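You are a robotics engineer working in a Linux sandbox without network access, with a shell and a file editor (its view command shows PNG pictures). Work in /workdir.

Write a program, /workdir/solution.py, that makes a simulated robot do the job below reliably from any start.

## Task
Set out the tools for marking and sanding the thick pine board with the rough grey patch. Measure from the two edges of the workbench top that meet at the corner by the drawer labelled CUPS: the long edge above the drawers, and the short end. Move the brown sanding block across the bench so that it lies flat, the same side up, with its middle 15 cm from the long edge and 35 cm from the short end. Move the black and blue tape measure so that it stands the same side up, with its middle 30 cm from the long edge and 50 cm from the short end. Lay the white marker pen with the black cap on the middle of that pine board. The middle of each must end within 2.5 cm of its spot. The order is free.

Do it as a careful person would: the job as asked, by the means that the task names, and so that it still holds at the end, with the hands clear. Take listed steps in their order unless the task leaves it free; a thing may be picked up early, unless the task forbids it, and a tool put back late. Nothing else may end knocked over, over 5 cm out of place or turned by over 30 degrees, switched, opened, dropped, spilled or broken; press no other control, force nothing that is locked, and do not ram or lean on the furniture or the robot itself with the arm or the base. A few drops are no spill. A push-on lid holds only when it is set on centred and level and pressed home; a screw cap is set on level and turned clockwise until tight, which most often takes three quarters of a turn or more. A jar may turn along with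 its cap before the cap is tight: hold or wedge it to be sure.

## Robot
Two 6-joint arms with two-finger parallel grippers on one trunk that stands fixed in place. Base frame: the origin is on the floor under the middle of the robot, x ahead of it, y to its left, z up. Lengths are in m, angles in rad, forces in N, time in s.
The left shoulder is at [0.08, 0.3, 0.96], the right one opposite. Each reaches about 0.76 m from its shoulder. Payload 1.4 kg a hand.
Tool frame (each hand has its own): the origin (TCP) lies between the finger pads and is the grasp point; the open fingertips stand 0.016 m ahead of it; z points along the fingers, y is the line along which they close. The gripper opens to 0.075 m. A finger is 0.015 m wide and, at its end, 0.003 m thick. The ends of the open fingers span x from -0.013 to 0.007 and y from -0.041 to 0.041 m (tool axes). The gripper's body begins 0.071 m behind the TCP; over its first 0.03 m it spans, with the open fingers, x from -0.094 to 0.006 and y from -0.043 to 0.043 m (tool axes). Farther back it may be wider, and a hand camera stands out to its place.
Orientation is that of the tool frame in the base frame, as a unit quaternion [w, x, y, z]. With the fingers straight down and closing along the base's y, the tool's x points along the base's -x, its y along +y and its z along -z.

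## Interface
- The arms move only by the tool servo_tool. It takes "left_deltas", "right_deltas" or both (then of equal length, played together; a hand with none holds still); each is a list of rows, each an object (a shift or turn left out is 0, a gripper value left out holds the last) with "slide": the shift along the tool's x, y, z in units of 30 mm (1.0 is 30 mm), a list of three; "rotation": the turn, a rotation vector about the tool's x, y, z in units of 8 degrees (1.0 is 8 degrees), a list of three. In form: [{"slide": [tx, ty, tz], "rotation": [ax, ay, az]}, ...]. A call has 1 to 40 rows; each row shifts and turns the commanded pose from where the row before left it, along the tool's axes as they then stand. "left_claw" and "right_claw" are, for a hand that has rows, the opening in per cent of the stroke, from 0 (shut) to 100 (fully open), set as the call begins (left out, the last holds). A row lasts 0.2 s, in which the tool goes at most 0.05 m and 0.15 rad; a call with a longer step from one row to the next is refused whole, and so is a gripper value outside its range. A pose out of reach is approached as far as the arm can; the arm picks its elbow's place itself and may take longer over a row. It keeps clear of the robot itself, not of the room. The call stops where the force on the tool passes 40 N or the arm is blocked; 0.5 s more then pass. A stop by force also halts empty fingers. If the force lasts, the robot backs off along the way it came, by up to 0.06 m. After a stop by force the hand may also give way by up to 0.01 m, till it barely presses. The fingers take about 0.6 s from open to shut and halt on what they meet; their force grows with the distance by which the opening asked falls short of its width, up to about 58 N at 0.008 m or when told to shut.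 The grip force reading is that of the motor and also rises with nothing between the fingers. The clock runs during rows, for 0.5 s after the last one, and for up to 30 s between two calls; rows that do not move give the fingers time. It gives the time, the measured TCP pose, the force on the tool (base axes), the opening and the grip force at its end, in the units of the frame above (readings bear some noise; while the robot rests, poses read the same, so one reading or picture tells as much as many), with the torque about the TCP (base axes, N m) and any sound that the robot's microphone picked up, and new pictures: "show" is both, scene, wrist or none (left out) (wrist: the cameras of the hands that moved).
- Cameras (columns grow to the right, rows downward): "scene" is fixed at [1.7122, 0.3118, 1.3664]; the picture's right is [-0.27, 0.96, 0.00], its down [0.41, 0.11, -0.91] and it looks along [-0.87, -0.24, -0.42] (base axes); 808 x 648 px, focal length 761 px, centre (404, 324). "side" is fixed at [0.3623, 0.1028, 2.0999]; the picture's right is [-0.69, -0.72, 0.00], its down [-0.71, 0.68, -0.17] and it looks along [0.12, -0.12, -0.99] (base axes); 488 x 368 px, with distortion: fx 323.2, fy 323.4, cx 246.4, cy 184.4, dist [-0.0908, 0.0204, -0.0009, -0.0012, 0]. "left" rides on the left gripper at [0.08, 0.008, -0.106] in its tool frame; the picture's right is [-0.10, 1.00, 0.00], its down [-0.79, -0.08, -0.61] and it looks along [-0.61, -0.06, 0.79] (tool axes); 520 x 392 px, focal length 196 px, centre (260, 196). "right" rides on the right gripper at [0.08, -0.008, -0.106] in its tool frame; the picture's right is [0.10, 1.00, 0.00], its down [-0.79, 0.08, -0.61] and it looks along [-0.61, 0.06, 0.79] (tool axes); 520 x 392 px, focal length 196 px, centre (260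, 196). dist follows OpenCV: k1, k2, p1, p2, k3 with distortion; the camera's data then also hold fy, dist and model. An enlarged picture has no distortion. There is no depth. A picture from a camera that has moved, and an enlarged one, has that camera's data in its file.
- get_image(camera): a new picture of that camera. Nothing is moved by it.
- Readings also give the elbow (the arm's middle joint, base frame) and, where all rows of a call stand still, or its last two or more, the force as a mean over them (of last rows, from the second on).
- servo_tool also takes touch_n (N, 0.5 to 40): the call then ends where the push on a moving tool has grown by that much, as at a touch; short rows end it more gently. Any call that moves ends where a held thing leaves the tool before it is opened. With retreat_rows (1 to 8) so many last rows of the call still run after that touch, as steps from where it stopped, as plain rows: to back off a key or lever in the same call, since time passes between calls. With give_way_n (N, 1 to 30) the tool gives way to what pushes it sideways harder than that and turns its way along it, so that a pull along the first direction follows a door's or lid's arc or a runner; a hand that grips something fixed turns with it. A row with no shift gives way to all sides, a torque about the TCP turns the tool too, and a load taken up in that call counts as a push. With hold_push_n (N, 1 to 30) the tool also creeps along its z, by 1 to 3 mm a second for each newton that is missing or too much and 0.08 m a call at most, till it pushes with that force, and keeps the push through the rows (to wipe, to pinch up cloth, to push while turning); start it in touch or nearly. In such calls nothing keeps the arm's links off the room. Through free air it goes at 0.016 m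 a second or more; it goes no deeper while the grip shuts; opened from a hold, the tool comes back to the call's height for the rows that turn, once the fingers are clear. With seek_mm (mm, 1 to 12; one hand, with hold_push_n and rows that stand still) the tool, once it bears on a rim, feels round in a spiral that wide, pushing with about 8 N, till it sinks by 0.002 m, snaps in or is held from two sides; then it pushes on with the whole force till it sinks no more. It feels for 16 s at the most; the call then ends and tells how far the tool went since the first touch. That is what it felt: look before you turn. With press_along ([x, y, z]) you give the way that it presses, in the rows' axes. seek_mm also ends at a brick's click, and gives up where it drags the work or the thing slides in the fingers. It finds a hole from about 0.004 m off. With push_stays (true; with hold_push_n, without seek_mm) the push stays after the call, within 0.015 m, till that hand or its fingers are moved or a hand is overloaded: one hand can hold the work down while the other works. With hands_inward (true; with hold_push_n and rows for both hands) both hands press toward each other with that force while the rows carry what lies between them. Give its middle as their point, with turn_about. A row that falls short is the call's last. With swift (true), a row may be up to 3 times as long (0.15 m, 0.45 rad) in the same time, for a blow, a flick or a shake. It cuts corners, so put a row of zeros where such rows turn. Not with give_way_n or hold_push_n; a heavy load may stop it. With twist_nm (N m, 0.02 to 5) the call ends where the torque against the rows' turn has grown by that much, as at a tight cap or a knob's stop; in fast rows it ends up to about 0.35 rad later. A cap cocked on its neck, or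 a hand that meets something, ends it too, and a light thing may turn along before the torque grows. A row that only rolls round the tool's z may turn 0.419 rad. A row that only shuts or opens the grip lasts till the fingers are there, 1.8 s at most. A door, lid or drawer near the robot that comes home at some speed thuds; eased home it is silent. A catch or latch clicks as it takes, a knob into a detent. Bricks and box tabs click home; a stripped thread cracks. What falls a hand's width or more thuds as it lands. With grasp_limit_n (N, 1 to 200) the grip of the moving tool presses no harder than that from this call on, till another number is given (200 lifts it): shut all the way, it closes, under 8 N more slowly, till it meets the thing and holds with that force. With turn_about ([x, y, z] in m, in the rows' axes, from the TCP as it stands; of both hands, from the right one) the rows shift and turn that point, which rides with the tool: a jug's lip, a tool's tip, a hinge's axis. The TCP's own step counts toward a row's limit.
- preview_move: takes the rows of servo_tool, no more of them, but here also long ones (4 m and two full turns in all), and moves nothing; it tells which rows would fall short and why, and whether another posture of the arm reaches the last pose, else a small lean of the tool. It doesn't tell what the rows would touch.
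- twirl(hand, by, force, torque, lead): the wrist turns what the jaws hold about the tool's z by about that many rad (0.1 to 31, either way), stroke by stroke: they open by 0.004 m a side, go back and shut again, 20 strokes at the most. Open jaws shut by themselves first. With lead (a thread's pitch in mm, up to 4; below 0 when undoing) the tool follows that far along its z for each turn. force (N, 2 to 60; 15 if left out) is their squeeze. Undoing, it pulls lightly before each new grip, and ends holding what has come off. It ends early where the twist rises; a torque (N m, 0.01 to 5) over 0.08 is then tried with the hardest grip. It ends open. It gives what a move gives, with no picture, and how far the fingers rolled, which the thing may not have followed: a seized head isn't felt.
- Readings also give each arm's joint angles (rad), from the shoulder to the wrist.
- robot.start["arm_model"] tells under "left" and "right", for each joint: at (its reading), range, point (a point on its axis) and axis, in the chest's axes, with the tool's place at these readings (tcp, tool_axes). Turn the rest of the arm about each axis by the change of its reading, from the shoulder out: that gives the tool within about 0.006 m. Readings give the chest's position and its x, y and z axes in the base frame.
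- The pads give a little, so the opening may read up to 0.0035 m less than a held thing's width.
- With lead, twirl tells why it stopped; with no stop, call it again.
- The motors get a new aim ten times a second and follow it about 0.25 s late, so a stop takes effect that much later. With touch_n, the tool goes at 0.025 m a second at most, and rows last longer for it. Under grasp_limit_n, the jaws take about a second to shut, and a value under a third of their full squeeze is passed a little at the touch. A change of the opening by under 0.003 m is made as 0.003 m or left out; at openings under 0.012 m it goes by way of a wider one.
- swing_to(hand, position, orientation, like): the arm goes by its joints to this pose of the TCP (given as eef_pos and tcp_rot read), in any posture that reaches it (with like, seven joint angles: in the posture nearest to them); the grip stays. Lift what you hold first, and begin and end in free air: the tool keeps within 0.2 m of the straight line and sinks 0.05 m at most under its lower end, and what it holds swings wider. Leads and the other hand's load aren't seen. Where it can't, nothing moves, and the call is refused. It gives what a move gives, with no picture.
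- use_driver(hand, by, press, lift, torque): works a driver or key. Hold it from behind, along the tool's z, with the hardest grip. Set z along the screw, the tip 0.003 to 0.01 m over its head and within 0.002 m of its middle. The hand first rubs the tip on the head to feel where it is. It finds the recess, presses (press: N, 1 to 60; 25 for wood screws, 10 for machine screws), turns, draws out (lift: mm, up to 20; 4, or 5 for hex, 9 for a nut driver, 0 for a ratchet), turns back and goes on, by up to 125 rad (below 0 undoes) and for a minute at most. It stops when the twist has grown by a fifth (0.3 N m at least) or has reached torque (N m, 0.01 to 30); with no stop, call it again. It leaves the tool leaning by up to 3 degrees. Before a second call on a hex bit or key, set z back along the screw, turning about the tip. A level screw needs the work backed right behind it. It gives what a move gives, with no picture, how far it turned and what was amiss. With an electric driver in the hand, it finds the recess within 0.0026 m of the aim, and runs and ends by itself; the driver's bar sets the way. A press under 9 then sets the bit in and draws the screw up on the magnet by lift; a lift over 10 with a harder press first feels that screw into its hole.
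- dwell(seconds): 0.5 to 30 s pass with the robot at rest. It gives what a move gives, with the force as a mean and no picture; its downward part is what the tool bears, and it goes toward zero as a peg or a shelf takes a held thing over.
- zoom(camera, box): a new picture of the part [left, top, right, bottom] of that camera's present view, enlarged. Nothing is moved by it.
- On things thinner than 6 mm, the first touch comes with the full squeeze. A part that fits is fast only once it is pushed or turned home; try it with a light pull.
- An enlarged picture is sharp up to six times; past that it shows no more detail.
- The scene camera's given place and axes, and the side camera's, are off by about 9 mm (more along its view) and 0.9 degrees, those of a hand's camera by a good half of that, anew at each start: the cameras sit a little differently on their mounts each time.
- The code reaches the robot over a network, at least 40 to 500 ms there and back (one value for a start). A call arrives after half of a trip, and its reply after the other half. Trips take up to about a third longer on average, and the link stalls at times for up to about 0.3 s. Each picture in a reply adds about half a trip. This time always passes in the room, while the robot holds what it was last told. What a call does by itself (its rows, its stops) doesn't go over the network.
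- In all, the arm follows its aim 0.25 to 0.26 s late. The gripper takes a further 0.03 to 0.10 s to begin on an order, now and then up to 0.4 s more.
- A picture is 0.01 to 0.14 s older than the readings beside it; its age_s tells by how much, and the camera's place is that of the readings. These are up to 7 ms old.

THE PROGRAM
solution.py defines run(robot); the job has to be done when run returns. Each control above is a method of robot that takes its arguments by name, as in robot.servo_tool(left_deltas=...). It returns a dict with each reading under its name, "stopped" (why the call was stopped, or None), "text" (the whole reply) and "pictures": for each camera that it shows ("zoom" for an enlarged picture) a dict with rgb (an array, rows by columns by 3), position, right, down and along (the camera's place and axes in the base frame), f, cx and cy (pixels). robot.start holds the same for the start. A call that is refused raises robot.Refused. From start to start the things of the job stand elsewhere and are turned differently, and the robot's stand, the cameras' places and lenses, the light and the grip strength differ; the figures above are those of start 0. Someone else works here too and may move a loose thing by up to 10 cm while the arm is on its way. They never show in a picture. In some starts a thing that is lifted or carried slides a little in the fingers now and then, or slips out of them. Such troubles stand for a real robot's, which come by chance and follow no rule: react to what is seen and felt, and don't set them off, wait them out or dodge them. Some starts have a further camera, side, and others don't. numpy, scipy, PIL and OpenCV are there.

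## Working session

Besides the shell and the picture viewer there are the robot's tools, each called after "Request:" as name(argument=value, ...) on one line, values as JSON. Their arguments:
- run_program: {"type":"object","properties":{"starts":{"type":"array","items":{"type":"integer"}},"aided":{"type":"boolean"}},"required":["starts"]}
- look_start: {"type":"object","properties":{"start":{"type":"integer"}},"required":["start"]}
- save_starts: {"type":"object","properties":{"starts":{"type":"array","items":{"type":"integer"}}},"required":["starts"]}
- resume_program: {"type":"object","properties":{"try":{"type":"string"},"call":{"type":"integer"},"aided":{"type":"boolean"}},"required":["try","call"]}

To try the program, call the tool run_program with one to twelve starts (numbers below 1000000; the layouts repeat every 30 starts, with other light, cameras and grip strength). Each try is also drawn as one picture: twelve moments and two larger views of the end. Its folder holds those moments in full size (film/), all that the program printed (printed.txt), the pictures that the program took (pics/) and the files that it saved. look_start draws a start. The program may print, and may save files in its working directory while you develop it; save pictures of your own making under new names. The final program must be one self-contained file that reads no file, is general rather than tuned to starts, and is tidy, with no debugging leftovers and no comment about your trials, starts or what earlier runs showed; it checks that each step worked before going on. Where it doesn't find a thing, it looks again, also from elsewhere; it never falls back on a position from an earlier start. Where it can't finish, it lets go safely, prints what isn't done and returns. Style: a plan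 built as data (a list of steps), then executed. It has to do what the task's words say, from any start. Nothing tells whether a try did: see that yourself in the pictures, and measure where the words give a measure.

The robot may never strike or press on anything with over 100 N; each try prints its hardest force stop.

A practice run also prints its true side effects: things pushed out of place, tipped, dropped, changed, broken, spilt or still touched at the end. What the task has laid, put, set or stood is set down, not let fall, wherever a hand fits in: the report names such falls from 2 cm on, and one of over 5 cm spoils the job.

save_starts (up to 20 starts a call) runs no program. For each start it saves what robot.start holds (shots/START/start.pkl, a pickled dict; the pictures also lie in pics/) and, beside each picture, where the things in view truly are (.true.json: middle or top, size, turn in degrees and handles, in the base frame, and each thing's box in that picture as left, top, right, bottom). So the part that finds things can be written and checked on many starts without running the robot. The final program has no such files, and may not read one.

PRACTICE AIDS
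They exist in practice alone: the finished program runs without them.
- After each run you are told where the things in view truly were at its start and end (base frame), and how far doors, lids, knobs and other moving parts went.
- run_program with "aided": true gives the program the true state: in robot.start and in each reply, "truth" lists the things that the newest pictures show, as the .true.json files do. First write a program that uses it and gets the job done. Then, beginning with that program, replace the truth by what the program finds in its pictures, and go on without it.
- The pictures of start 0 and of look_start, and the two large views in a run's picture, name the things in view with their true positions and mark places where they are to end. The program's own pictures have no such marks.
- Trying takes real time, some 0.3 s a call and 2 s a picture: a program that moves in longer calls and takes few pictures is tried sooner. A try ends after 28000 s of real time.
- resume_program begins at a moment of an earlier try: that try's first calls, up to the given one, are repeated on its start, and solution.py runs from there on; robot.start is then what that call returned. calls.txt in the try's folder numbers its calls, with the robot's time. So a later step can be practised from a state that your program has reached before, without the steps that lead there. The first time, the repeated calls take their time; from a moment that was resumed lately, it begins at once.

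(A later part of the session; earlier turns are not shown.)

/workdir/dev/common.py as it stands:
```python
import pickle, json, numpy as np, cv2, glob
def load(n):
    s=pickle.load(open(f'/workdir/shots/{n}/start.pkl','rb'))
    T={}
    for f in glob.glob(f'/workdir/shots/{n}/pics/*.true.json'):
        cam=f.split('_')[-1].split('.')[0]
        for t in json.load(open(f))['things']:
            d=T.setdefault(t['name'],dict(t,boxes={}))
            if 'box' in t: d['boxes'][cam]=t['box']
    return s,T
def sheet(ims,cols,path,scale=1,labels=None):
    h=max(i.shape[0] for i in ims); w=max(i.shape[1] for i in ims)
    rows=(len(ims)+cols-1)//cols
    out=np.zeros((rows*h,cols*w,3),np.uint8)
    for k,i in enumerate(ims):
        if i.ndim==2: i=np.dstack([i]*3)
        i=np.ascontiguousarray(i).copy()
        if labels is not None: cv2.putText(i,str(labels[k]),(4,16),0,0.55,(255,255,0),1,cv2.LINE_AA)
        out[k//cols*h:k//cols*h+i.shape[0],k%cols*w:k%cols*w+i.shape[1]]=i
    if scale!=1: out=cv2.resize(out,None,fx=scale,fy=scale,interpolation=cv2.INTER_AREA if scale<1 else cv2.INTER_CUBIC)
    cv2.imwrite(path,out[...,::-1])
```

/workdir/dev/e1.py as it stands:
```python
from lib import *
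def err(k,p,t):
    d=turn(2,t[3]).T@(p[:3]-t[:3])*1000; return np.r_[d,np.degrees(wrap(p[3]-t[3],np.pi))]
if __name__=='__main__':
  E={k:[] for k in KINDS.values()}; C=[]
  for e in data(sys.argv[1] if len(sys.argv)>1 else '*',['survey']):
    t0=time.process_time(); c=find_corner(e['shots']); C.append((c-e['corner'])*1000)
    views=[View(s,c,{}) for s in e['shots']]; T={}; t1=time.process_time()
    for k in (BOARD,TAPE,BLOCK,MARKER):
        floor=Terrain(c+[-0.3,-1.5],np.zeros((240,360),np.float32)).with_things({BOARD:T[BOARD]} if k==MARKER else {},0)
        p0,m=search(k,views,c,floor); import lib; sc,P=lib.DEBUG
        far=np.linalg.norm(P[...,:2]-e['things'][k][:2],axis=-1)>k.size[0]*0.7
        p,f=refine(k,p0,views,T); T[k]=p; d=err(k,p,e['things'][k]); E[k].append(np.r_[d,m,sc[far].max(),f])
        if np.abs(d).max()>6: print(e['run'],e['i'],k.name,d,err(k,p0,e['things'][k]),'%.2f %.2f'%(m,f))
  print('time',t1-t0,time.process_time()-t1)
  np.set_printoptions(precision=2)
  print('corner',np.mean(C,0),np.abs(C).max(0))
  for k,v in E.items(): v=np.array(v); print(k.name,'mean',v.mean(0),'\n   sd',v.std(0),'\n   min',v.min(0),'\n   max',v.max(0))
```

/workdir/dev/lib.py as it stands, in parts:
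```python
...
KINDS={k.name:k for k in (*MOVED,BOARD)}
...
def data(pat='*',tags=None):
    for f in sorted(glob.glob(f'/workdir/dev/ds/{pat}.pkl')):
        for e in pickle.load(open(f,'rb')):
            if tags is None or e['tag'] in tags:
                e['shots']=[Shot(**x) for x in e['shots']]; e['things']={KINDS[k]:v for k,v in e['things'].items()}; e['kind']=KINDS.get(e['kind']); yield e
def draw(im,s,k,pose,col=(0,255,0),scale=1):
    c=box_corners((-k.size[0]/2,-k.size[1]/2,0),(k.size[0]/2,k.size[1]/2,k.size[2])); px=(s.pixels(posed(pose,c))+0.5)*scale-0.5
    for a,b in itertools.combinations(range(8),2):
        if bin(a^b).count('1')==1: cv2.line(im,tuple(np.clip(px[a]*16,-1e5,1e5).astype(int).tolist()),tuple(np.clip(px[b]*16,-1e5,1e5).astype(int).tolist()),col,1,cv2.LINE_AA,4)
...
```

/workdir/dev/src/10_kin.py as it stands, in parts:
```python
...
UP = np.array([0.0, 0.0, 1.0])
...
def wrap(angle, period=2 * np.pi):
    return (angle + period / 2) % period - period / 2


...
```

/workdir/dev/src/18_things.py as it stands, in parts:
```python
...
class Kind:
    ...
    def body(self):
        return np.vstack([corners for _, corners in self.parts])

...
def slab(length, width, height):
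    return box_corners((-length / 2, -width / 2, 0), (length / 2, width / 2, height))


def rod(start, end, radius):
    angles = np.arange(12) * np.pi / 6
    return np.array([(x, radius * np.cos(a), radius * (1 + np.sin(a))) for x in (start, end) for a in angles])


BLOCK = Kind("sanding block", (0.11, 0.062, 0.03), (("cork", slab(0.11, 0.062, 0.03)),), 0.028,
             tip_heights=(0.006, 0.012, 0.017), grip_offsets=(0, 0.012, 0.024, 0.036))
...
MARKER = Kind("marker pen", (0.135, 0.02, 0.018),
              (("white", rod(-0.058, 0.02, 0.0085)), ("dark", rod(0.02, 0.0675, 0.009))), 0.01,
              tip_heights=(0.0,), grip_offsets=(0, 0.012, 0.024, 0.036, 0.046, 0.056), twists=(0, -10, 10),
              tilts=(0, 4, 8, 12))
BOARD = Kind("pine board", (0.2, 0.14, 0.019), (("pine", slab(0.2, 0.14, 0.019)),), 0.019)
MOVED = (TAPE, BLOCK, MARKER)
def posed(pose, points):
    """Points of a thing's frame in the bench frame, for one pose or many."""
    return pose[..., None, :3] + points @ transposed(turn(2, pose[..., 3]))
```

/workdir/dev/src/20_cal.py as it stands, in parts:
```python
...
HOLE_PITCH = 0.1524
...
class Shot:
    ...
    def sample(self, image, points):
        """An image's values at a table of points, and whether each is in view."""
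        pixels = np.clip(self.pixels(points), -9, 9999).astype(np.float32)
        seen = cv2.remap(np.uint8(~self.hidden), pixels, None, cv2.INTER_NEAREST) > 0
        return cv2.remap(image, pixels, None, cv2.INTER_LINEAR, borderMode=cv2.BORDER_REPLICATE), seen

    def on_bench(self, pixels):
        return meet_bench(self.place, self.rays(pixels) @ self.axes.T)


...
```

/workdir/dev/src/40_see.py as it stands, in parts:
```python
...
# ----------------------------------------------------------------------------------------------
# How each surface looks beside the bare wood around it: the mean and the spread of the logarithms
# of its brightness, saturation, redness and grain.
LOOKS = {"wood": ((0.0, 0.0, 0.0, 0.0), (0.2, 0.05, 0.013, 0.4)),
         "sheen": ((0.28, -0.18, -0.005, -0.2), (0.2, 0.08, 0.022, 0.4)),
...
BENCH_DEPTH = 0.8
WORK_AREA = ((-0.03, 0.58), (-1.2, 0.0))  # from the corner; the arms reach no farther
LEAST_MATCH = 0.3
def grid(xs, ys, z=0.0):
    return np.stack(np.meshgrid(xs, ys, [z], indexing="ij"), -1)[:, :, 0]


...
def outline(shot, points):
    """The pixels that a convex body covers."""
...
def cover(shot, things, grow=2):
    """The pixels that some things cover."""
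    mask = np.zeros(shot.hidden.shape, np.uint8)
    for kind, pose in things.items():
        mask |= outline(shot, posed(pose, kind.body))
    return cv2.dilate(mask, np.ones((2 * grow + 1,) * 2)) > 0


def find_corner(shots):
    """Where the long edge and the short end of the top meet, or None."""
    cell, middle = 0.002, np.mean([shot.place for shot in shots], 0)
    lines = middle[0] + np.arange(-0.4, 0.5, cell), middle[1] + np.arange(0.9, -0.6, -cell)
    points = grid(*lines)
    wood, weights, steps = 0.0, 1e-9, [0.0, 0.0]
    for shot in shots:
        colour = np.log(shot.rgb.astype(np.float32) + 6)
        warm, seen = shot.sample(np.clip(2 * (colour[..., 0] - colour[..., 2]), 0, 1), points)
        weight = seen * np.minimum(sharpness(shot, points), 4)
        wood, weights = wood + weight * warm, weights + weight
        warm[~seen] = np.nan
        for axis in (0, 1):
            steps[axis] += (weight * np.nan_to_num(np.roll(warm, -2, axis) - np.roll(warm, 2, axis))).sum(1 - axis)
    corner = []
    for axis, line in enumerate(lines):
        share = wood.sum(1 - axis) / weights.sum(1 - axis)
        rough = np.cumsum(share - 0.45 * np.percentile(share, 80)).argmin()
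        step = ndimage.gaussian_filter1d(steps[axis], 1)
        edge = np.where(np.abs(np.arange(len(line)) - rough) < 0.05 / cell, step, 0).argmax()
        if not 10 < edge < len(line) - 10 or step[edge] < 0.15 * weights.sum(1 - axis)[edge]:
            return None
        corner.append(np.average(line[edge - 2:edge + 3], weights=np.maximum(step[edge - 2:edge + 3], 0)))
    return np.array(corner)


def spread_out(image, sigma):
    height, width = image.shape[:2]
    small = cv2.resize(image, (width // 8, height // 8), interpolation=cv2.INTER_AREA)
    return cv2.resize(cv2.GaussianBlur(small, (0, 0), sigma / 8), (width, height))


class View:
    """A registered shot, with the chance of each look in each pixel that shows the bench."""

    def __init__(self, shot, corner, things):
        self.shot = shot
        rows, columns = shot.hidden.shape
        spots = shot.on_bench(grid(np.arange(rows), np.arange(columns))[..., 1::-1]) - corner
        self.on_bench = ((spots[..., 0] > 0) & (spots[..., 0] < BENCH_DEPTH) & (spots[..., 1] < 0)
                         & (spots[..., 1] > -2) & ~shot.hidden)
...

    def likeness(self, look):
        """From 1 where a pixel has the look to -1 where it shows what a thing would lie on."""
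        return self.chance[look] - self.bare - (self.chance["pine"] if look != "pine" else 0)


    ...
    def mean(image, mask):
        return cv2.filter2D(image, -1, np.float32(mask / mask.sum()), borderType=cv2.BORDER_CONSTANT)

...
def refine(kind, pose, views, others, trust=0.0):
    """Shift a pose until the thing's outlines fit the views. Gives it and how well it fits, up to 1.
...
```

View /workdir/view/a.png

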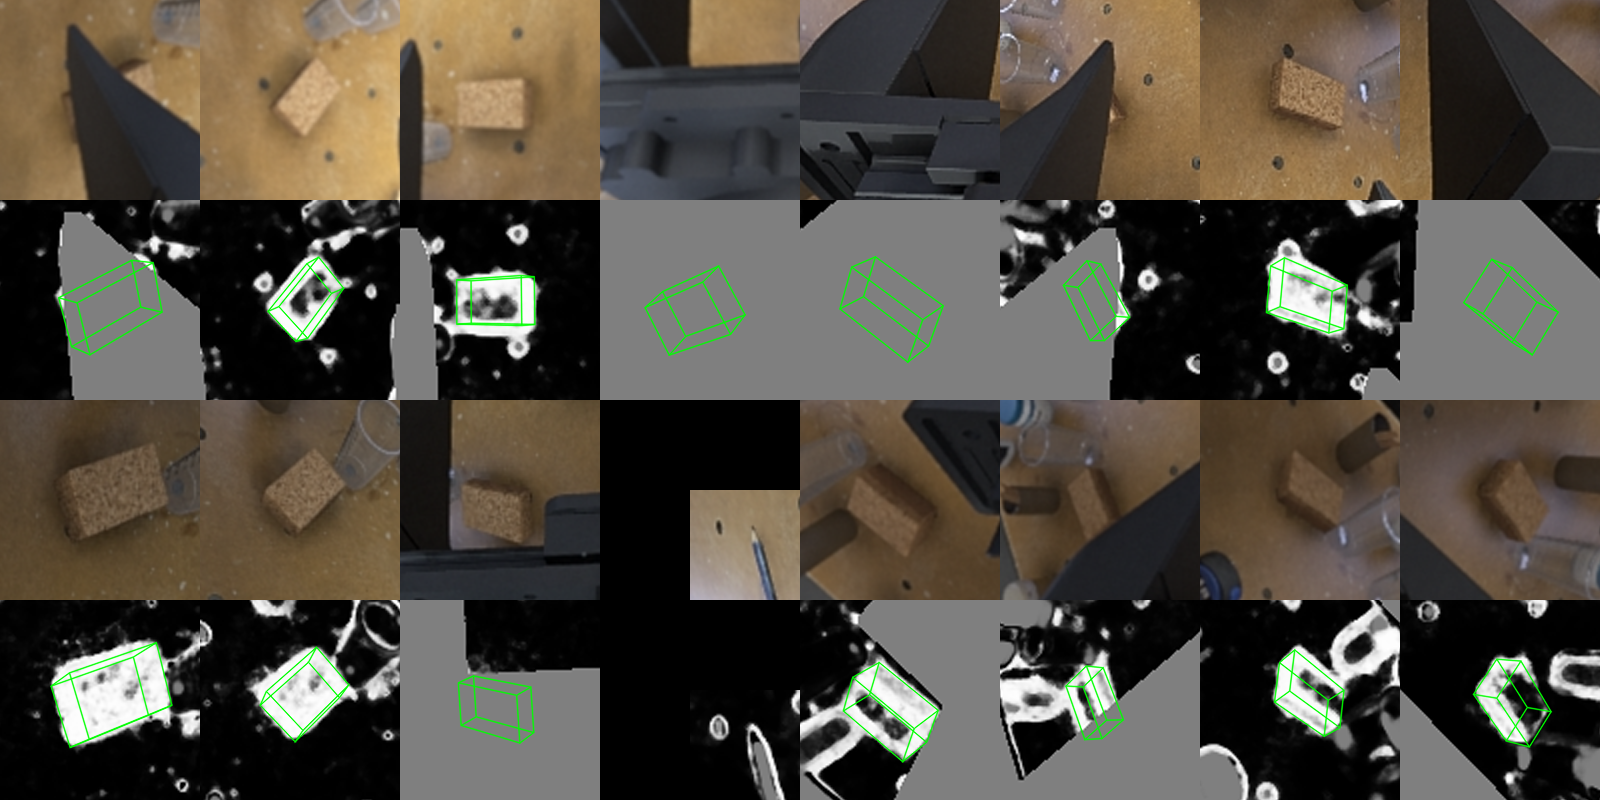

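```bash
cd /workdir/dev; cat > f1.py <<'E'
from lib import *
from scipy.optimize import minimize
G=lambda a,s: cv2.GaussianBlur(a,(0,0),s)
def allf(s,e,things):
    rows,columns=s.hidden.shape
    sp=s.on_bench(grid(np.arange(rows),np.arange(columns))[...,1::-1])-e['corner']
    ob=(sp[...,0]>0)&(sp[...,0]<0.8)&(sp[...,1]<0)&(sp[...,1]>-2)&~s.hidden
    r,g,b=np.moveaxis(np.log(G(s.rgb.astype(np.float32),0.7)+6),-1,0); l=(r+g+b)/3
    hp=l-G(l,1.5); gr=G(np.abs(hp),1.0); red=r-g-0.3*(g-b)
    def mineig(a,sg):
        gx,gy=cv2.Sobel(a,-1,1,0,ksize=1),cv2.Sobel(a,-1,0,1,ksize=1); A,B,C=G(gx*gx,sg),G(gx*gy,sg),G(gy*gy,sg)
        d=np.sqrt(((A-C)/2)**2+B*B); return np.log(np.sqrt(np.maximum((A+C)/2-d,0))+0.003),np.log(np.sqrt((A+C)/2+d)+0.003)
    m1,M1=mineig(l,1.5); m2,M2=mineig(l,2.2)
    med=np.log(G(np.abs(l-cv2.medianBlur(l,5)),1.5)+0.002)
    f=np.dstack([l,(r-b)/2,red,np.log(cv2.medianBlur(gr,5)+0.004),cv2.medianBlur(red,5),G(red,1.5),m1,M1,m2,M2,med,cv2.medianBlur(cv2.medianBlur(red,5),5)])
    wood=ob&(f[...,1]>0.2)&~cover(s,things); f-=np.median(f[wood],0)
    plain=np.float32(wood&(np.abs(f[...,1])<0.08)&(f[...,3]<0.6))
    bg=np.dstack([spread_out(f[...,i]*plain,30) for i in range(f.shape[-1])])/(spread_out(plain,30)[...,None]+0.02)
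    return f-bg,ob
N='l sat red grain redm redg m1 M1 m2 M2 med redmm'.split()
if not os.path.exists('F.pkl'):
    rng=np.random.default_rng(0); X=[];Y=[];S=[]
    for e in data():
        if e['tag']=='carry' or e['kind'] not in (None,BLOCK): continue
        sv=e['tag']=='survey'
        for s in e['shots']:
            T=e['things']; p=T[BLOCK]+[0,0.0025,0,0]
            ins=outline(s,posed(p,BLOCK.body))
            if (ins&~s.hidden).sum()<200: continue
            f,ob=allf(s,e,{} if sv else T); ok=ob&~cover(s,{k:v for k,v in T.items() if k!=BLOCK})
            a=cv2.erode(ins,np.ones((3,3)))>0; b=(outline(s,posed(p,slab(0.15,0.10,0.035)))>0)&~(cv2.dilate(ins,np.ones((3,3)))>0)
            for m,y in ((a,1),(b,0)):
                i=np.flatnonzero(m&ok)
                if len(i)>50: X.append(f.reshape(-1,len(N))[rng.choice(i,120)]); Y+= [y]*120; S+=[sv]*120
    pickle.dump((np.vstack(X),np.array(Y),np.array(S)),open('F.pkl','wb'))
X,Y,S=pickle.load(open('F.pkl','rb'))
def fit(names,quad=True):
    x=X[:,[N.index(n) for n in names]].astype(float); x=np.clip(x/x.std(0),-3.5,3.5)
    cols=[np.ones(len(x))]+list(x.T)+([x[:,i]*x[:,j] for i in range(x.shape[1]) for j in range(i+1)] if quad else [])
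    A=np.array(cols).T; w=np.zeros(A.shape[1])
    for _ in range(12):
        p=1/(1+np.exp(-A@w)); w+=np.linalg.solve((A*(p*(1-p))[:,None]).T@A+np.eye(len(w)),A.T@(Y-p))
    bad=(A@w>0)!=Y; print(names,'Q' if quad else 'L','err survey %.3f close %.3f'%(bad[S].mean(),bad[~S].mean()), '' if quad else (w/np.r_[1,X[:,[N.index(n) for n in names]].std(0)]).round(1))
for n in (['l','sat','red','grain'],['l','sat','redm'],['l','sat','redm','grain'],['l','sat','redmm','grain'],['l','sat','redg','grain'],['l','sat','redm','m1'],['l','sat','redm','m2'],['l','sat','redm','med'],['l','sat','redm','m1','M1'],['l','sat','redm','med','M1'],N): fit(n); fit(n,False)
E
time python f1.py
```

```text
['l', 'sat', 'red', 'grain'] Q err survey 0.028 close 0.071 
['l', 'sat', 'red', 'grain'] L err survey 0.032 close 0.083 [ -3.9  14.   14.5 125.6   5.1]
['l', 'sat', 'redm'] Q err survey 0.041 close 0.107 
['l', 'sat', 'redm'] L err survey 0.049 close 0.140 [ -2.4  11.4   9.5 198.3]
['l', 'sat', 'redm', 'grain'] Q err survey 0.021 close 0.060 
['l', 'sat', 'redm', 'grain'] L err survey 0.024 close 0.069 [ -4.2  14.7  15.1 172.7   4.8]
['l', 'sat', 'redmm', 'grain'] Q err survey 0.020 close 0.058 
['l', 'sat', 'redmm', 'grain'] L err survey 0.022 close 0.065 [ -4.2  14.7  15.6 187.8   4.8]
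['l', 'sat', 'redg', 'grain'] Q err survey 0.020 close 0.055 
['l', 'sat', 'redg', 'grain'] L err survey 0.022 close 0.064 [ -4.3  15.1  14.9 183.2   4.8]
['l', 'sat', 'redm', 'm1'] Q err survey 0.028 close 0.065 
['l', 'sat', 'redm', 'm1'] L err survey 0.035 close 0.076 [ -3.9  13.6  13.9 187.2   4.1]
['l', 'sat', 'redm', 'm2'] Q err survey 0.030 close 0.064 
['l', 'sat', 'redm', 'm2'] L err survey 0.037 close 0.077 [ -3.9  13.8  14.8 187.7   4.2]
['l', 'sat', 'redm', 'med'] Q err survey 0.024 close 0.063 
['l', 'sat', 'redm', 'med'] L err survey 0.028 close 0.071 [ -3.9  13.   11.8 183.    4.1]
['l', 'sat', 'redm', 'm1', 'M1'] Q err survey 0.025 close 0.062 
['l', 'sat', 'redm', 'm1', 'M1'] L err survey 0.031 close 0.076 [ -4.2  15.3  17.  184.    2.9   1.7]
['l', 'sat', 'redm', 'med', 'M1'] Q err survey 0.022 close 0.058 
['l', 'sat', 'redm', 'med', 'M1'] L err survey 0.026 close 0.069 [ -4.2  14.7  15.2 179.9   3.2   1.4]
['l', 'sat', 'red', 'grain', 'redm', 'redg', 'm1', 'M1', 'm2', 'M2', 'med', 'redmm'] Q err survey 0.015 close 0.044 
['l', 'sat', 'red', 'grain', 'redm', 'redg', 'm1', 'M1', 'm2', 'M2', 'med', 'redmm'] L err survey 0.020 close 0.059 [  -4.4   14.1   13.8  -16.9    4.5 -172.7  237.2   -0.6   -0.2    1.2   -1.     1.2  150.3]
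real	0m16.598s
user	0m16.955s
sys	0m0.967s
```

```bash
cd /workdir/dev; python - <<'E'
p='lib.py'; s=open(p).read()
s=s.replace("e['things']={KINDS[k]:v for k,v in e['things'].items()};","e['things']={KINDS[k]:v+[0.0005,0.0024,0,0] for k,v in e['things'].items()}; e['corner']=e['corner']+[0.0005,0.0024];")
open(p,'w').write(s)
p='src/40_see.py'; s=open(p).read()
a=s.index('class View:'); b=s.index('    def likeness')
s=s[:a]+'''def traits_of(shot, bench):
    """Each pixel's brightness, saturation, redness and grain beside the bare wood around it."""
    red, green, blue = cv2.split(np.log(cv2.GaussianBlur(shot.rgb.astype(np.float32), (0, 0), 0.7) + 6))
    light = (red + green + blue) / 3
    grain = cv2.GaussianBlur(np.abs(light - cv2.GaussianBlur(light, (0, 0), 1.5)), (0, 0), 1.0)
    traits = np.dstack([light, (red - blue) / 2, cv2.GaussianBlur(red - 1.3 * green + 0.3 * blue, (0, 0), 1.3),
                        np.log(cv2.medianBlur(grain, 5) + 0.004)])
    wood = bench & (traits[..., 1] > 0.2)
    if wood.sum() < 500:
        return None
    traits -= np.median(traits[wood], 0)
    plain = np.float32(wood & (np.abs(traits[..., 1]) < 0.08) & (traits[..., 3] < 0.6))
    return traits - spread_out(traits * plain[..., None], 30) / (spread_out(plain, 30)[..., None] + 0.02)


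class View:
    """A registered shot, with the chance of each look in each pixel that shows the bench."""

    def __init__(self, shot, corner, things):
        self.shot = shot
        rows, columns = shot.hidden.shape
        spots = shot.on_bench(grid(np.arange(rows), np.arange(columns))[..., 1::-1]) - corner
        self.on_bench = np.all((spots > TOP[0]) & (spots < TOP[1]), -1) & ~shot.hidden
        traits = traits_of(shot, self.on_bench & ~cover(shot, things))
        if traits is None:
            traits, self.on_bench = np.zeros((rows, columns, 4), np.float32), np.zeros_like(self.on_bench)
        self.traits=traits
        weights = np.float32(list(LOOKS.values()))
        odds = traits @ weights[:, 1:].T + weights[:, 0]
        odds = np.exp(odds - odds.max(-1, keepdims=True))
        self.chance = dict(zip(LOOKS, cv2.split(odds * (self.on_bench / odds.sum(-1))[..., None])))
        self.bare = self.chance["wood"] + self.chance["sheen"]

'''+s[b:]
a=s.index('# How each surface'); b=s.index('WORK_AREA =')
s=s[:a]+'''# The log odds of each look in a pixel: a constant, and a weight for each of the pixel's traits.
LOOKS = {"wood": (0, 0, 0, 0, 0),
         "sheen": (0, 0, 0, 0, 0)}
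TOP = ((0.0, -2.0), (0.8, 0.0))           # the part of the bench top that is looked at, from the corner
'''+s[b:]
s=s.replace("np.clip(2 * (colour","np.clip(3 * (colour")
open(p,'w').write(s)
E
cat > tr.py <<'E'
from lib import *
from scipy.optimize import minimize
CL=['wood','sheen','cork','pine','white','dark']
def collect():
    rng=np.random.default_rng(0); X=[];Y=[];S=[]
    er=lambda m: cv2.erode(m,np.ones((3,3)))>0
    for e in data():
        if e['tag']=='carry': continue
        sv=e['tag']=='survey'; T=e['things']
        for s in e['shots']:
            v=View(s,e['corner'],{} if sv else T); f=v.traits.reshape(-1,4)
            if not v.on_bench.any(): continue
            def add(y,m,n):
                i=np.flatnonzero(m&v.on_bench)
                if len(i)>25: X.append(f[rng.choice(i,n)]); Y.extend([y]*n); S.extend([sv]*n)
            sp=s.on_bench(grid(np.arange(392),np.arange(520))[...,1::-1]); hole=np.linalg.norm(wrap(sp,HOLE_PITCH),axis=-1)<0.011; rel=sp-e['corner']
            allc=cover(s,T,1)
            if any(((posed(p,k.body)-s.place)@s.axes)[:,2].min()<0.03 and ((p[:3]-s.place)@s.axes)[2]>0 for k,p in T.items()) and not sv: continue
            scale=outline(s,posed(np.r_[e['corner']+[0.17,-0.12],0,0],slab(0.23,0.18,0.025)))>0
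            free=~allc&~hole&~scale&(rel[...,0]<0.49)&(rel[...,0]>0.004)&(rel[...,1]<-0.14)&(rel[...,1]>-1.15)
            if sv: add(0,free,60)
            for k in ([e['kind']] if not sv else T):
                p=T[k]; oth=cover(s,{a:b for a,b in T.items() if a!=k and not(a==BOARD and k==MARKER)})
                ms=[outline(s,posed(p,b)) for _,b in k.parts]
                for j,(look,b) in enumerate(k.parts):
                    m=er(ms[j])&~oth
                    if k==MARKER: m&=~(ms[1-j]>0)&~(outline(s,posed(p,rod(-0.069,-0.056,0.009)))>0)
                    add(CL.index(look),m,(100 if k==BLOCK else 40)*(1 if sv else 2))
                add(0,(outline(s,posed(p,slab(k.size[0]+0.04,k.size[1]+0.04,k.size[2])))>0)&free,(100 if k==BLOCK else 40)*(1 if sv else 2))
    return np.vstack(X),np.array(Y),np.array(S)
if len(sys.argv)>1: pickle.dump(collect(),open('F.pkl','wb'))
X,Y,S=pickle.load(open('F.pkl','rb')); sc=np.array([1,0.3,0.1,0.03,1]); A=np.c_[np.ones(len(X)),X]/sc
M=np.eye(6)[Y]; M[Y==0,1]=1; eps=0.003
def loss(w):
    W=np.vstack([np.zeros(5),w.reshape(5,5)]); z=A@W.T; p=np.exp(z-z.max(1,keepdims=True)); p/=p.sum(1,keepdims=True)
    q=(p*M).sum(1); g=(p*q[:,None]-p*M)/(q+eps)[:,None]; lam=3e-5
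    return -np.log(q+eps).mean()+lam*(w@w),(g.T@A/len(A))[1:].ravel()+2*lam*w
w0=np.zeros((5,5)); w0[0]=[-2,0,-1,0,-1]
r=minimize(loss,w0.ravel(),jac=True,method='L-BFGS-B'); W=np.vstack([np.zeros(5),r.x.reshape(5,5)])/sc
W=np.c_[W[:,:2].round(1),W[:,2:4].round(0),W[:,4].round(1)]
z=np.c_[np.ones(len(X)),X]@W.T; P=z.argmax(1); P[P==1]=0
np.set_printoptions(precision=3)
for sv in (True,False): print(np.array([np.bincount(P[(Y==y)&(S==sv)],minlength=6)[[0,2,3,4,5]]/max(((Y==y)&(S==sv)).sum(),1) for y in (0,2,3,4,5)]))
txt='LOOKS = {'+',\n         '.join('"%s": (%.1f, %.1f, %d, %d, %.1f)'%(c,*w) for c,w in zip(CL,W))+'}\n'; print(len(X),r.fun,txt)
p='src/40_see.py'; s=open(p).read(); s=s[:s.index('LOOKS = {')]+txt+s[s.index('TOP = ('):]; open(p,'w').write(s)
E
time python tr.py new; time python e1.py
```

```text
[[0.982 0.009 0.005 0.    0.004]
 [0.031 0.969 0.    0.    0.   ]
 [0.112 0.    0.881 0.001 0.005]
 [0.    0.    0.    0.998 0.002]
 [0.004 0.    0.    0.004 0.992]]
[[0.947 0.021 0.011 0.01  0.012]
 [0.073 0.924 0.    0.    0.003]
 [0.    0.    0.    0.    0.   ]
 [0.01  0.    0.001 0.899 0.09 ]
 [0.035 0.029 0.    0.043 0.893]]
121960 0.14052088391785872 LOOKS = {"wood": (0.0, 0.0, 0, 0, 0.0),
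         "sheen": (5.2, -7.1, -12, 59, -7.0),
         "cork": (-0.8, 11.6, 2, 260, -0.3),
         "pine": (-2.1, 2.0, -2, -90, -0.4),
         "white": (-10.1, -1.6, -29, -116, 0.9),
         "dark": (-11.1, -14.8, -54, -42, 1.1)}

real	0m35.094s
user	0m37.397s
sys	0m2.015s
Traceback (most recent call last):
  File "/workdir/dev/e1.py", line 7, in <module>
    t0=time.process_time(); c=find_corner(e['shots']); C.append((c-e['corner'])*1000)
                                                                 ~^~~~~~~~~~~~
TypeError: unsupported operand type(s) for -: 'NoneType' and 'float'

real	0m0.626s
user	0m0.704s
sys	0m0.125s
```

```bash
cd /workdir/dev; cat > v10.py <<'E'
from lib import *
import inspect
src=open('src/40_see.py').read(); a=src.index('def find_corner'); b=src.index('def spread_out')
for gain in (2,3):
    exec(src[a:b].replace('3 * (colour',f'{gain} * (colour').replace("        if not 10 <","        OUT.append([(line[rough]-TRUE[axis])*1000,(line[edge]-TRUE[axis])*1000,100*step[edge]/weights.sum(1-axis)[edge]])\n        if False and not 10 <").replace(' or step[edge] < 0.15',' and step[edge] < 0.15'))
    OUT=[]
    for e in data(tags=['survey']): TRUE=e['corner']; find_corner(e['shots'])
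    o=np.array(OUT).reshape(-1,6); print(o.min(0),o.mean(0),o.max(0))
E
python v10.py
```

```text
[-30.4  -0.1  35.3  -4.   -6.5  23.6] [-5.   1.3 48.4 -2.3 -4.7 42.1] [-0.3  3.1 64.2  0.9 -2.9 55.8]
[-54.4  -6.4  14.2  -3.2  -5.6   4.1] [-8.5 -0.5 53.5 32.6 29.4 41. ] [ -0.9   1.3  73.7 213.2 204.1  68.8]
```

```bash
cd /workdir/dev; python - <<'E'
p='src/40_see.py'; s=open(p).read()
s=s.replace("""        warm, seen = shot.sample(np.clip(3 * (colour[..., 0] - colour[..., 2]), 0, 1), points)
""","""        warm = colour[..., 0] - colour[..., 2]
        warm, seen = shot.sample(np.clip(2.5 * (warm - np.percentile(warm, 90)) + 1.6, 0, 1), points)
""")
open(p,'w').write(s)
E
sed -i 's/for gain in (2,3)/for gain in (3,)/' v10.py; python v10.py; time python e1.py
```

```text
[-4.7 -0.7 41.3 -3.2 -5.2 25.6] [-2.8  0.6 53.5 -1.7 -3.8 47.8] [-0.3  1.7 70.1  0.2 -2.5 64.1]
009_start130 72 pine board [-1.9  6.6 -0.   0.3] [-1.9 -0.4 -0.  -4. ] 0.80 0.57
009_start130 149 pine board [-0.2  7.  -0.   0.3] [-1.8 -0.9 -0.  -4. ] 0.68 0.49
009_start131 22 pine board [ 1.3 -6.4 -0.   0.5] [ 1.5 -1.9 -0.  -2. ] 0.86 0.68
009_start135 184 pine board [ 0.8 -6.4 -0.   0.4] [-0.1  1.2 -0.  -1. ] 0.72 0.54
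009_start136 20 pine board [-3.  -6.3 -0.  -1.3] [-0.8 -0.1 -0.   3. ] 0.73 0.52
009_start136 145 pine board [-1.5 -7.3 -0.   0.1] [ 0.1  0.3 -0.   3. ] 0.63 0.44
time 0.7579144459999938 0.96920772
corner [ 0.54 -3.78] [1.44 5.06]
tape measure mean [ 0.63  0.35 -0.   -0.72  0.8   0.49  0.91] 
   sd [1.21 0.72 0.   2.17 0.04 0.04 0.01] 
   min [-1.31 -0.97 -0.   -4.93  0.73  0.43  0.89] 
   max [ 3.03  2.06 -0.    2.96  0.89  0.6   0.94]
sanding block mean [ 0.83 -0.06  0.   -0.07  0.86  0.17  0.8 ] 
   sd [0.99 0.69 0.   0.92 0.06 0.04 0.07] 
   min [-1.33 -1.56  0.   -2.6   0.73  0.09  0.65] 
   max [2.66 1.2  0.   1.3  0.93 0.24 0.9 ]
marker pen mean [-1.32  1.42  0.03 -0.33  0.84  0.24  0.81] 
   sd [0.97 0.34 0.18 0.51 0.04 0.08 0.04] 
   min [-4.52  0.76 -0.   -1.29  0.72  0.12  0.7 ] 
   max [0.17 2.36 1.   1.37 0.9  0.39 0.88]
pine board mean [-0.18 -0.18 -0.    0.07  0.75  0.15  0.58] 
   sd [1.9  4.02 0.   0.72 0.08 0.03 0.1 ] 
   min [-4.32 -7.31 -0.   -1.42  0.6   0.08  0.39] 
   max [ 3.6   6.99 -0.    1.85  0.87  0.19  0.75]
real	0m54.143s
user	0m53.993s
sys	0m0.807s
```

```bash
cd /workdir/dev; python - <<'E'
p='src/18_things.py'; s=open(p).read()
s=s.replace('(("pine", slab(0.2, 0.14, 0.019)),)','(("pine", slab(0.2, 0.14, 0.0) + 0.019 * UP),)').replace("return np.vstack([corners for _, corners in self.parts])","return slab(*self.size)")
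open(p,'w').write(s)
p='e1.py'; s=open(p).read()
s=s.replace("        if np.abs(d).max()>6:","        if sc[far].max()>0.5*m and e['i']<30: print('   2nd',k.name,'%.2f %.2f'%(m,sc[far].max()),(P[far][sc[far].argmax()][:2]-c)*100,(e['things'][MARKER][:2]-c)*100)\n        if np.abs(d).max()>6:")
open(p,'w').write(s)
E
python tr.py new | tail -8; python e1.py
```

```text
 [0.03  0.032 0.    0.046 0.892]]
121760 0.11594930195446189 LOOKS = {"wood": (0.0, 0.0, 0, 0, 0.0),
         "sheen": (5.1, -4.9, -14, 66, -7.4),
         "cork": (-1.0, 13.6, 0, 265, -0.1),
         "pine": (-2.1, 9.2, 6, -86, -1.3),
         "white": (-9.8, 1.2, -27, -111, 0.4),
         "dark": (-10.2, -14.1, -48, -36, 1.2)}

   2nd tape measure 0.89 0.48 [ 54.5 -11. ] [  6.2 -82.9]
   2nd tape measure 0.85 0.53 [  42. -109.] [ 19.1 -64.4]
   2nd tape measure 0.88 0.52 [ 54.5 -14. ] [  7.5 -75.3]
   2nd tape measure 0.86 0.51 [ 55.  -12.5] [  5.4 -73. ]
   2nd tape measure 0.83 0.60 [  41.5 -107.5] [ 10.4 -57.5]
   2nd tape measure 0.73 0.51 [ 55. -13.] [ 17.6 -75.9]
   2nd tape measure 0.81 0.50 [ 55. -13.] [ 11.8 -51.3]
   2nd tape measure 0.81 0.46 [ 54.5 -14.5] [ 13.7 -60.4]
   2nd tape measure 0.83 0.59 [  42. -108.] [  6.8 -60. ]
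   2nd tape measure 0.78 0.51 [ 54.5 -14. ] [  5.1 -65.1]
   2nd tape measure 0.78 0.50 [ 54.5 -12. ] [  5.3 -72.5]
   2nd tape measure 0.82 0.45 [ 54.5 -13.5] [ 10.6 -59. ]
time 0.7597337850000017 0.9907026449999989
corner [ 0.54 -3.78] [1.44 5.06]
tape measure mean [ 0.53  0.31 -0.   -0.63  0.79  0.51  0.92] 
   sd [1.17 0.73 0.   2.15 0.04 0.05 0.01] 
   min [-1.35 -1.55 -0.   -5.91  0.72  0.45  0.9 ] 
   max [ 2.86  1.62 -0.    2.93  0.89  0.63  0.94]
sanding block mean [ 0.7  -0.11  0.   -0.07  0.86  0.16  0.81] 
   sd [0.9  0.7  0.   0.94 0.06 0.03 0.07] 
   min [-1.33 -1.88  0.   -2.6   0.73  0.1   0.66] 
   max [2.66 1.08 0.   1.3  0.94 0.22 0.91]
marker pen mean [-1.22  1.37  0.03 -0.26  0.84  0.3   0.83] 
   sd [1.07 0.4  0.18 0.49 0.04 0.08 0.04] 
   min [-5.05  0.74 -0.   -1.29  0.73  0.14  0.73] 
   max [0.37 2.36 1.   1.37 0.9  0.44 0.89]
pine board mean [-0.26  0.34 -0.    0.15  0.77  0.19  0.67] 
   sd [0.94 0.52 0.   0.48 0.09 0.06 0.11] 
   min [-1.91 -1.09 -0.   -0.7   0.6   0.06  0.44] 
   max [ 1.55  1.31 -0.    1.14  0.88  0.32  0.82]
```

```bash
cd /workdir/dev; cat > e2.py <<'E'
from lib import *
from e1 import err
rng=np.random.default_rng(0); R={}; ims=[]
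for e in data(sys.argv[1] if len(sys.argv)>1 else '*',['approach','leave']):
    k=e['kind']; s=e['shots'][0]; t=e['things'][k]; T=dict(e['things']); oth={a:b for a,b in T.items() if a!=k}
    p0=t+rng.normal(size=4)*[0.003,0.003,0,0.04]; T[k]=p0; v=View(s,e['corner'],T)
    for trust in (0,0.01,0.03):
        p,f=refine(k,p0,[v],oth,trust); d=err(k,p,t); R.setdefault((k.name,trust),[]).append(np.r_[d[[0,1,3]],f])
        if trust==0.01 and (abs(d[1])>(3 if k==BLOCK else 5) or abs(d[0])>8 or abs(d[3])>6 or not f>0.55):
            print(len(ims)//2,e['run'],e['i'],e['tag'],k.name,d,'%.2f'%f,'holes',e['n']); im=s.rgb.copy(); L=np.dstack([np.uint8(127+127*sum(v.likeness(l) for l,_ in k.parts).clip(-1,1))]*3)
            for x in (im,L): draw(x,s,k,t); draw(x,s,k,p,(255,0,0)); ims.append(x[:220,130:390])
np.set_printoptions(precision=2)
for k,v in sorted(R.items()): v=np.array(v); print(k,len(v),'mean',np.nanmean(v,0),'sd',np.nanstd(v,0),'max',np.nanmax(np.abs(v[:,:3]),0),'fmin %.2f'%np.nanmin(v[:,3]))
if ims: sheet(ims[:36],6,'../view/a.png')
E
time python e2.py
```

```text
0 008_start28 46 leave tape measure [ 2.1 -2.   0.  -9.6] 0.95 holes 2
1 008_start28 115 approach marker pen [ 3.3  1.5  0.  -0.6] 0.44 holes 4
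2 008_start28 116 approach marker pen [ 0.5  1.5  0.  -0.7] 0.42 holes 4
3 008_start28 118 approach marker pen [-3.8 -1.3  0.  -0.5] 0.28 holes 0
4 008_start28 136 leave marker pen [-5.6  2.   0.  -1.7] 0.29 holes 2
5 008_start4 22 approach tape measure [ 0.7  3.   0.  10. ] 0.93 holes 4
6 008_start4 24 approach tape measure [0.1 2.7 0.  9.5] 0.93 holes 4
7 008_start4 28 approach tape measure [ 1.9  3.   0.  10.9] 0.97 holes 3
8 008_start4 45 leave tape measure [ 0.4  3.9  0.  10.6] 0.93 holes 4
9 008_start4 48 approach sanding block [ 2.8  4.   0.  -1.8] 0.82 holes 0
10 008_start4 52 approach sanding block [ 4.1  4.3  0.  -0.9] 0.87 holes 0
11 008_start4 76 approach marker pen [-0.1  1.   0.  -0.3] 0.55 holes 5
12 008_start4 78 approach marker pen [ 1.5  1.1  0.  -0.7] 0.46 holes 2
13 008_start4 96 leave marker pen [-0.8  2.2  0.  -0.8] 0.50 holes 5
14 009_start121 23 approach tape measure [ 2.   3.7  0.  -9.7] 0.91 holes 3
15 009_start121 25 approach tape measure [ 1.2 -4.1  0.  13.6] 0.93 holes 2
16 009_start121 45 leave tape measure [-0.1  5.7  0.  -9.2] 0.85 holes 2
17 009_start121 99 leave sanding block [ 8.  -1.4  0.  -1.1] 0.69 holes 2
18 009_start125 30 approach tape measure [ 2.  -2.3  0.  -8.5] 0.96 holes 0
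19 009_start125 53 leave tape measure [ 1.2  3.5  0.  10.4] 0.93 holes 3
20 009_start125 57 approach marker pen [ 7.5  1.2  0.  -0.8] 0.46 holes 3
21 009_start125 82 approach tape measure [ 1.5  3.   0.  10.1] 0.93 holes 2
22 009_start125 85 approach tape measure [1.6 3.7 0.  9.6] 0.94 holes 2
23 009_start125 104 leave tape measure [1.1 3.3 0.  7.4] 0.98 holes 2
24 009_start125 108 approach marker pen [ 2.1  1.9  0.  -0.5] 0.51 holes 3
25 009_start125 111 approach marker pen [1.9 0.4 0.  0. ] 0.36 holes 0
26 009_start125 134 leave marker pen [4.3 2.9 0.  0.2] 0.49 holes 3
27 009_start125 165 approach sanding block [ 1.7  3.2  0.  -0.4] 0.88 holes 0
28 009_start129 25 approach marker pen [8.3 0.3 0.  0.7] 0.55 holes 4
29 009_start129 27 approach marker pen [ 2.2 -3.   0.  -0. ] 0.40 holes 0
30 009_start129 48 leave marker pen [ 2.5 -1.4  0.   0.2] 0.47 holes 2
31 009_start129 52 approach tape measure [ 2.3  4.1  0.  -8.3] 0.90 holes 3
32 009_start129 55 approach tape measure [ 0.8  4.4  0.  -8.7] 0.90 holes 2
33 009_start129 76 leave tape measure [ 2.3 -0.6  0.  14.3] 0.85 holes 0
34 009_start129 105 approach sanding block [ 1.2 -3.3  0.  -0.6] 0.75 holes 2
35 009_start129 108 approach sanding block [ 1.5 -4.2  0.  -2.4] 0.65 holes 2
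36 009_start130 48 leave tape measure [2.6 4.5 0.  9.6] 0.96 holes 2
37 009_start130 101 approach marker pen [-0.2  1.9  0.  -0.4] 0.48 holes 3
38 009_start130 105 approach marker pen [ 3.1  0.2  0.  -0.5] 0.29 holes 0
39 009_start130 128 leave marker pen [12.7  4.   0.  -3.8] 0.39 holes 0
40 009_start131 50 leave tape measure [ 1.7  3.7  0.  10.1] 0.96 holes 2
41 009_start131 55 approach sanding block [ 0.1 -3.4  0.  -3.5] 0.69 holes 2
42 009_start131 57 approach sanding block [2.4 0.3 0.  0.5] 0.54 holes 0
43 009_start131 82 approach marker pen [ 3.9  2.3  0.  -0.4] 0.49 holes 3
44 009_start131 84 approach marker pen [ 7.3  0.2  0.  -1.6] 0.32 holes 0
45 009_start131 108 leave marker pen [15.3  1.8  0.  -1.7] 0.50 holes 0
46 009_start135 25 approach tape measure [14.1  2.8  0.   9.8] 0.94 holes 0
47 009_start135 28 approach tape measure [12.2  3.4  0.  10.2] 0.91 holes 0
48 009_start135 50 leave tape measure [1.9 3.  0.  8.1] 0.95 holes 3
49 009_start135 81 approach sanding block [ 2.6 -2.4  0.  -4.9] 0.54 holes 0
50 009_start135 113 approach sanding block [ 2.9 -3.   0.  -6.3] 0.59 holes 0
51 009_start135 134 leave sanding block [3.4 0.8 0.  0.2] 0.48 holes 3
52 009_start135 138 approach marker pen [3.2 0.7 0.  0.5] 0.50 holes 3
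53 009_start135 141 approach marker pen [-4.   0.5  0.   0.1] 0.31 holes 2
54 009_start135 163 leave marker pen [-1.5  1.4  0.  -1.1] 0.47 holes 3
55 009_start136 23 approach tape measure [-0.9 -3.2  0.  12.5] 0.91 holes 3
56 009_start136 26 approach tape measure [-0.1  4.   0.  -8.5] 0.89 holes 2
57 009_start136 45 leave tape measure [  0.7   5.2   0.  -10.3] 0.85 holes 3
58 009_start136 48 approach marker pen [ 3.5  2.1  0.  -0.7] 0.45 holes 0
59 009_start136 51 approach marker pen [10.3  0.9  0.  -0.4] 0.33 holes 0
60 009_start136 73 leave marker pen [ 2.9  1.7  0.  -1. ] 0.40 holes 2
61 009_start136 104 approach sanding block [ 2.2 -1.7  0.  -1.6] 0.51 holes 2
62 009_start140 49 leave tape measure [-1.3  4.3  0.  11.6] 0.92 holes 4
63 009_start142 53 leave tape measure [3.4 3.7 0.  8.3] 0.97 holes 2
64 009_start142 107 approach marker pen [-3.  -2.5  0.  -0.2] 0.54 holes 2
65 009_start142 111 approach marker pen [-1.3 -4.2  0.  -0.4] 0.43 holes 2
66 009_start142 134 leave marker pen [-1.1  0.3  0.   0.3] 0.53 holes 3
67 009_start145 23 approach tape measure [ 0.1 -0.9  0.  -6.1] 0.96 holes 3
68 009_start145 26 approach tape measure [ 0.8 -1.9  0.  -7.6] 0.96 holes 3
69 009_start145 45 leave tape measure [ 4.   3.3  0.  10.1] 0.95 holes 4
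('marker pen', 0) 41 mean [ 5.16  1.03 -0.36  0.52] sd [9.75 1.56 0.55 0.11] max [34.15  4.16  1.72] fmin 0.28
('marker pen', 0.01) 41 mean [ 1.85  1.06 -0.54  0.5 ] sd [4.26 1.58 0.75 0.12] max [15.31  4.16  3.84] fmin 0.28
('marker pen', 0.03) 41 mean [ 0.74  1.   -0.51  0.49] sd [2.83 1.51 0.63 0.13] max [8.79 3.89 2.78] fmin 0.29
('sanding block', 0) 64 mean [ 2.9  -0.23 -0.84  0.79] sd [1.42 2.42 2.56 0.12] max [ 8.44 14.6  18.02] fmin 0.48
('sanding block', 0.01) 64 mean [ 2.83 -0.08 -0.58  0.79] sd [1.42 1.55 1.29 0.12] max [8.01 4.3  6.31] fmin 0.48
('sanding block', 0.03) 64 mean [ 2.57  0.08 -0.35  0.78] sd [1.26 1.4  1.18 0.12] max [5.77 4.78 4.93] fmin 0.48
('tape measure', 0) 41 mean [1.58 2.02 2.86 0.92] sd [3.21 2.48 8.73 0.03] max [14.65  5.7  17.74] fmin 0.85
('tape measure', 0.01) 41 mean [1.54 1.79 2.16 0.93] sd [2.97 2.4  8.19 0.03] max [14.15  5.7  14.29] fmin 0.85
('tape measure', 0.03) 41 mean [1.45 1.53 1.6  0.93] sd [2.67 2.35 8.06 0.03] max [13.15  5.26 14.29] fmin 0.85
real	0m18.845s
user	0m17.911s
sys	0m1.025s
```

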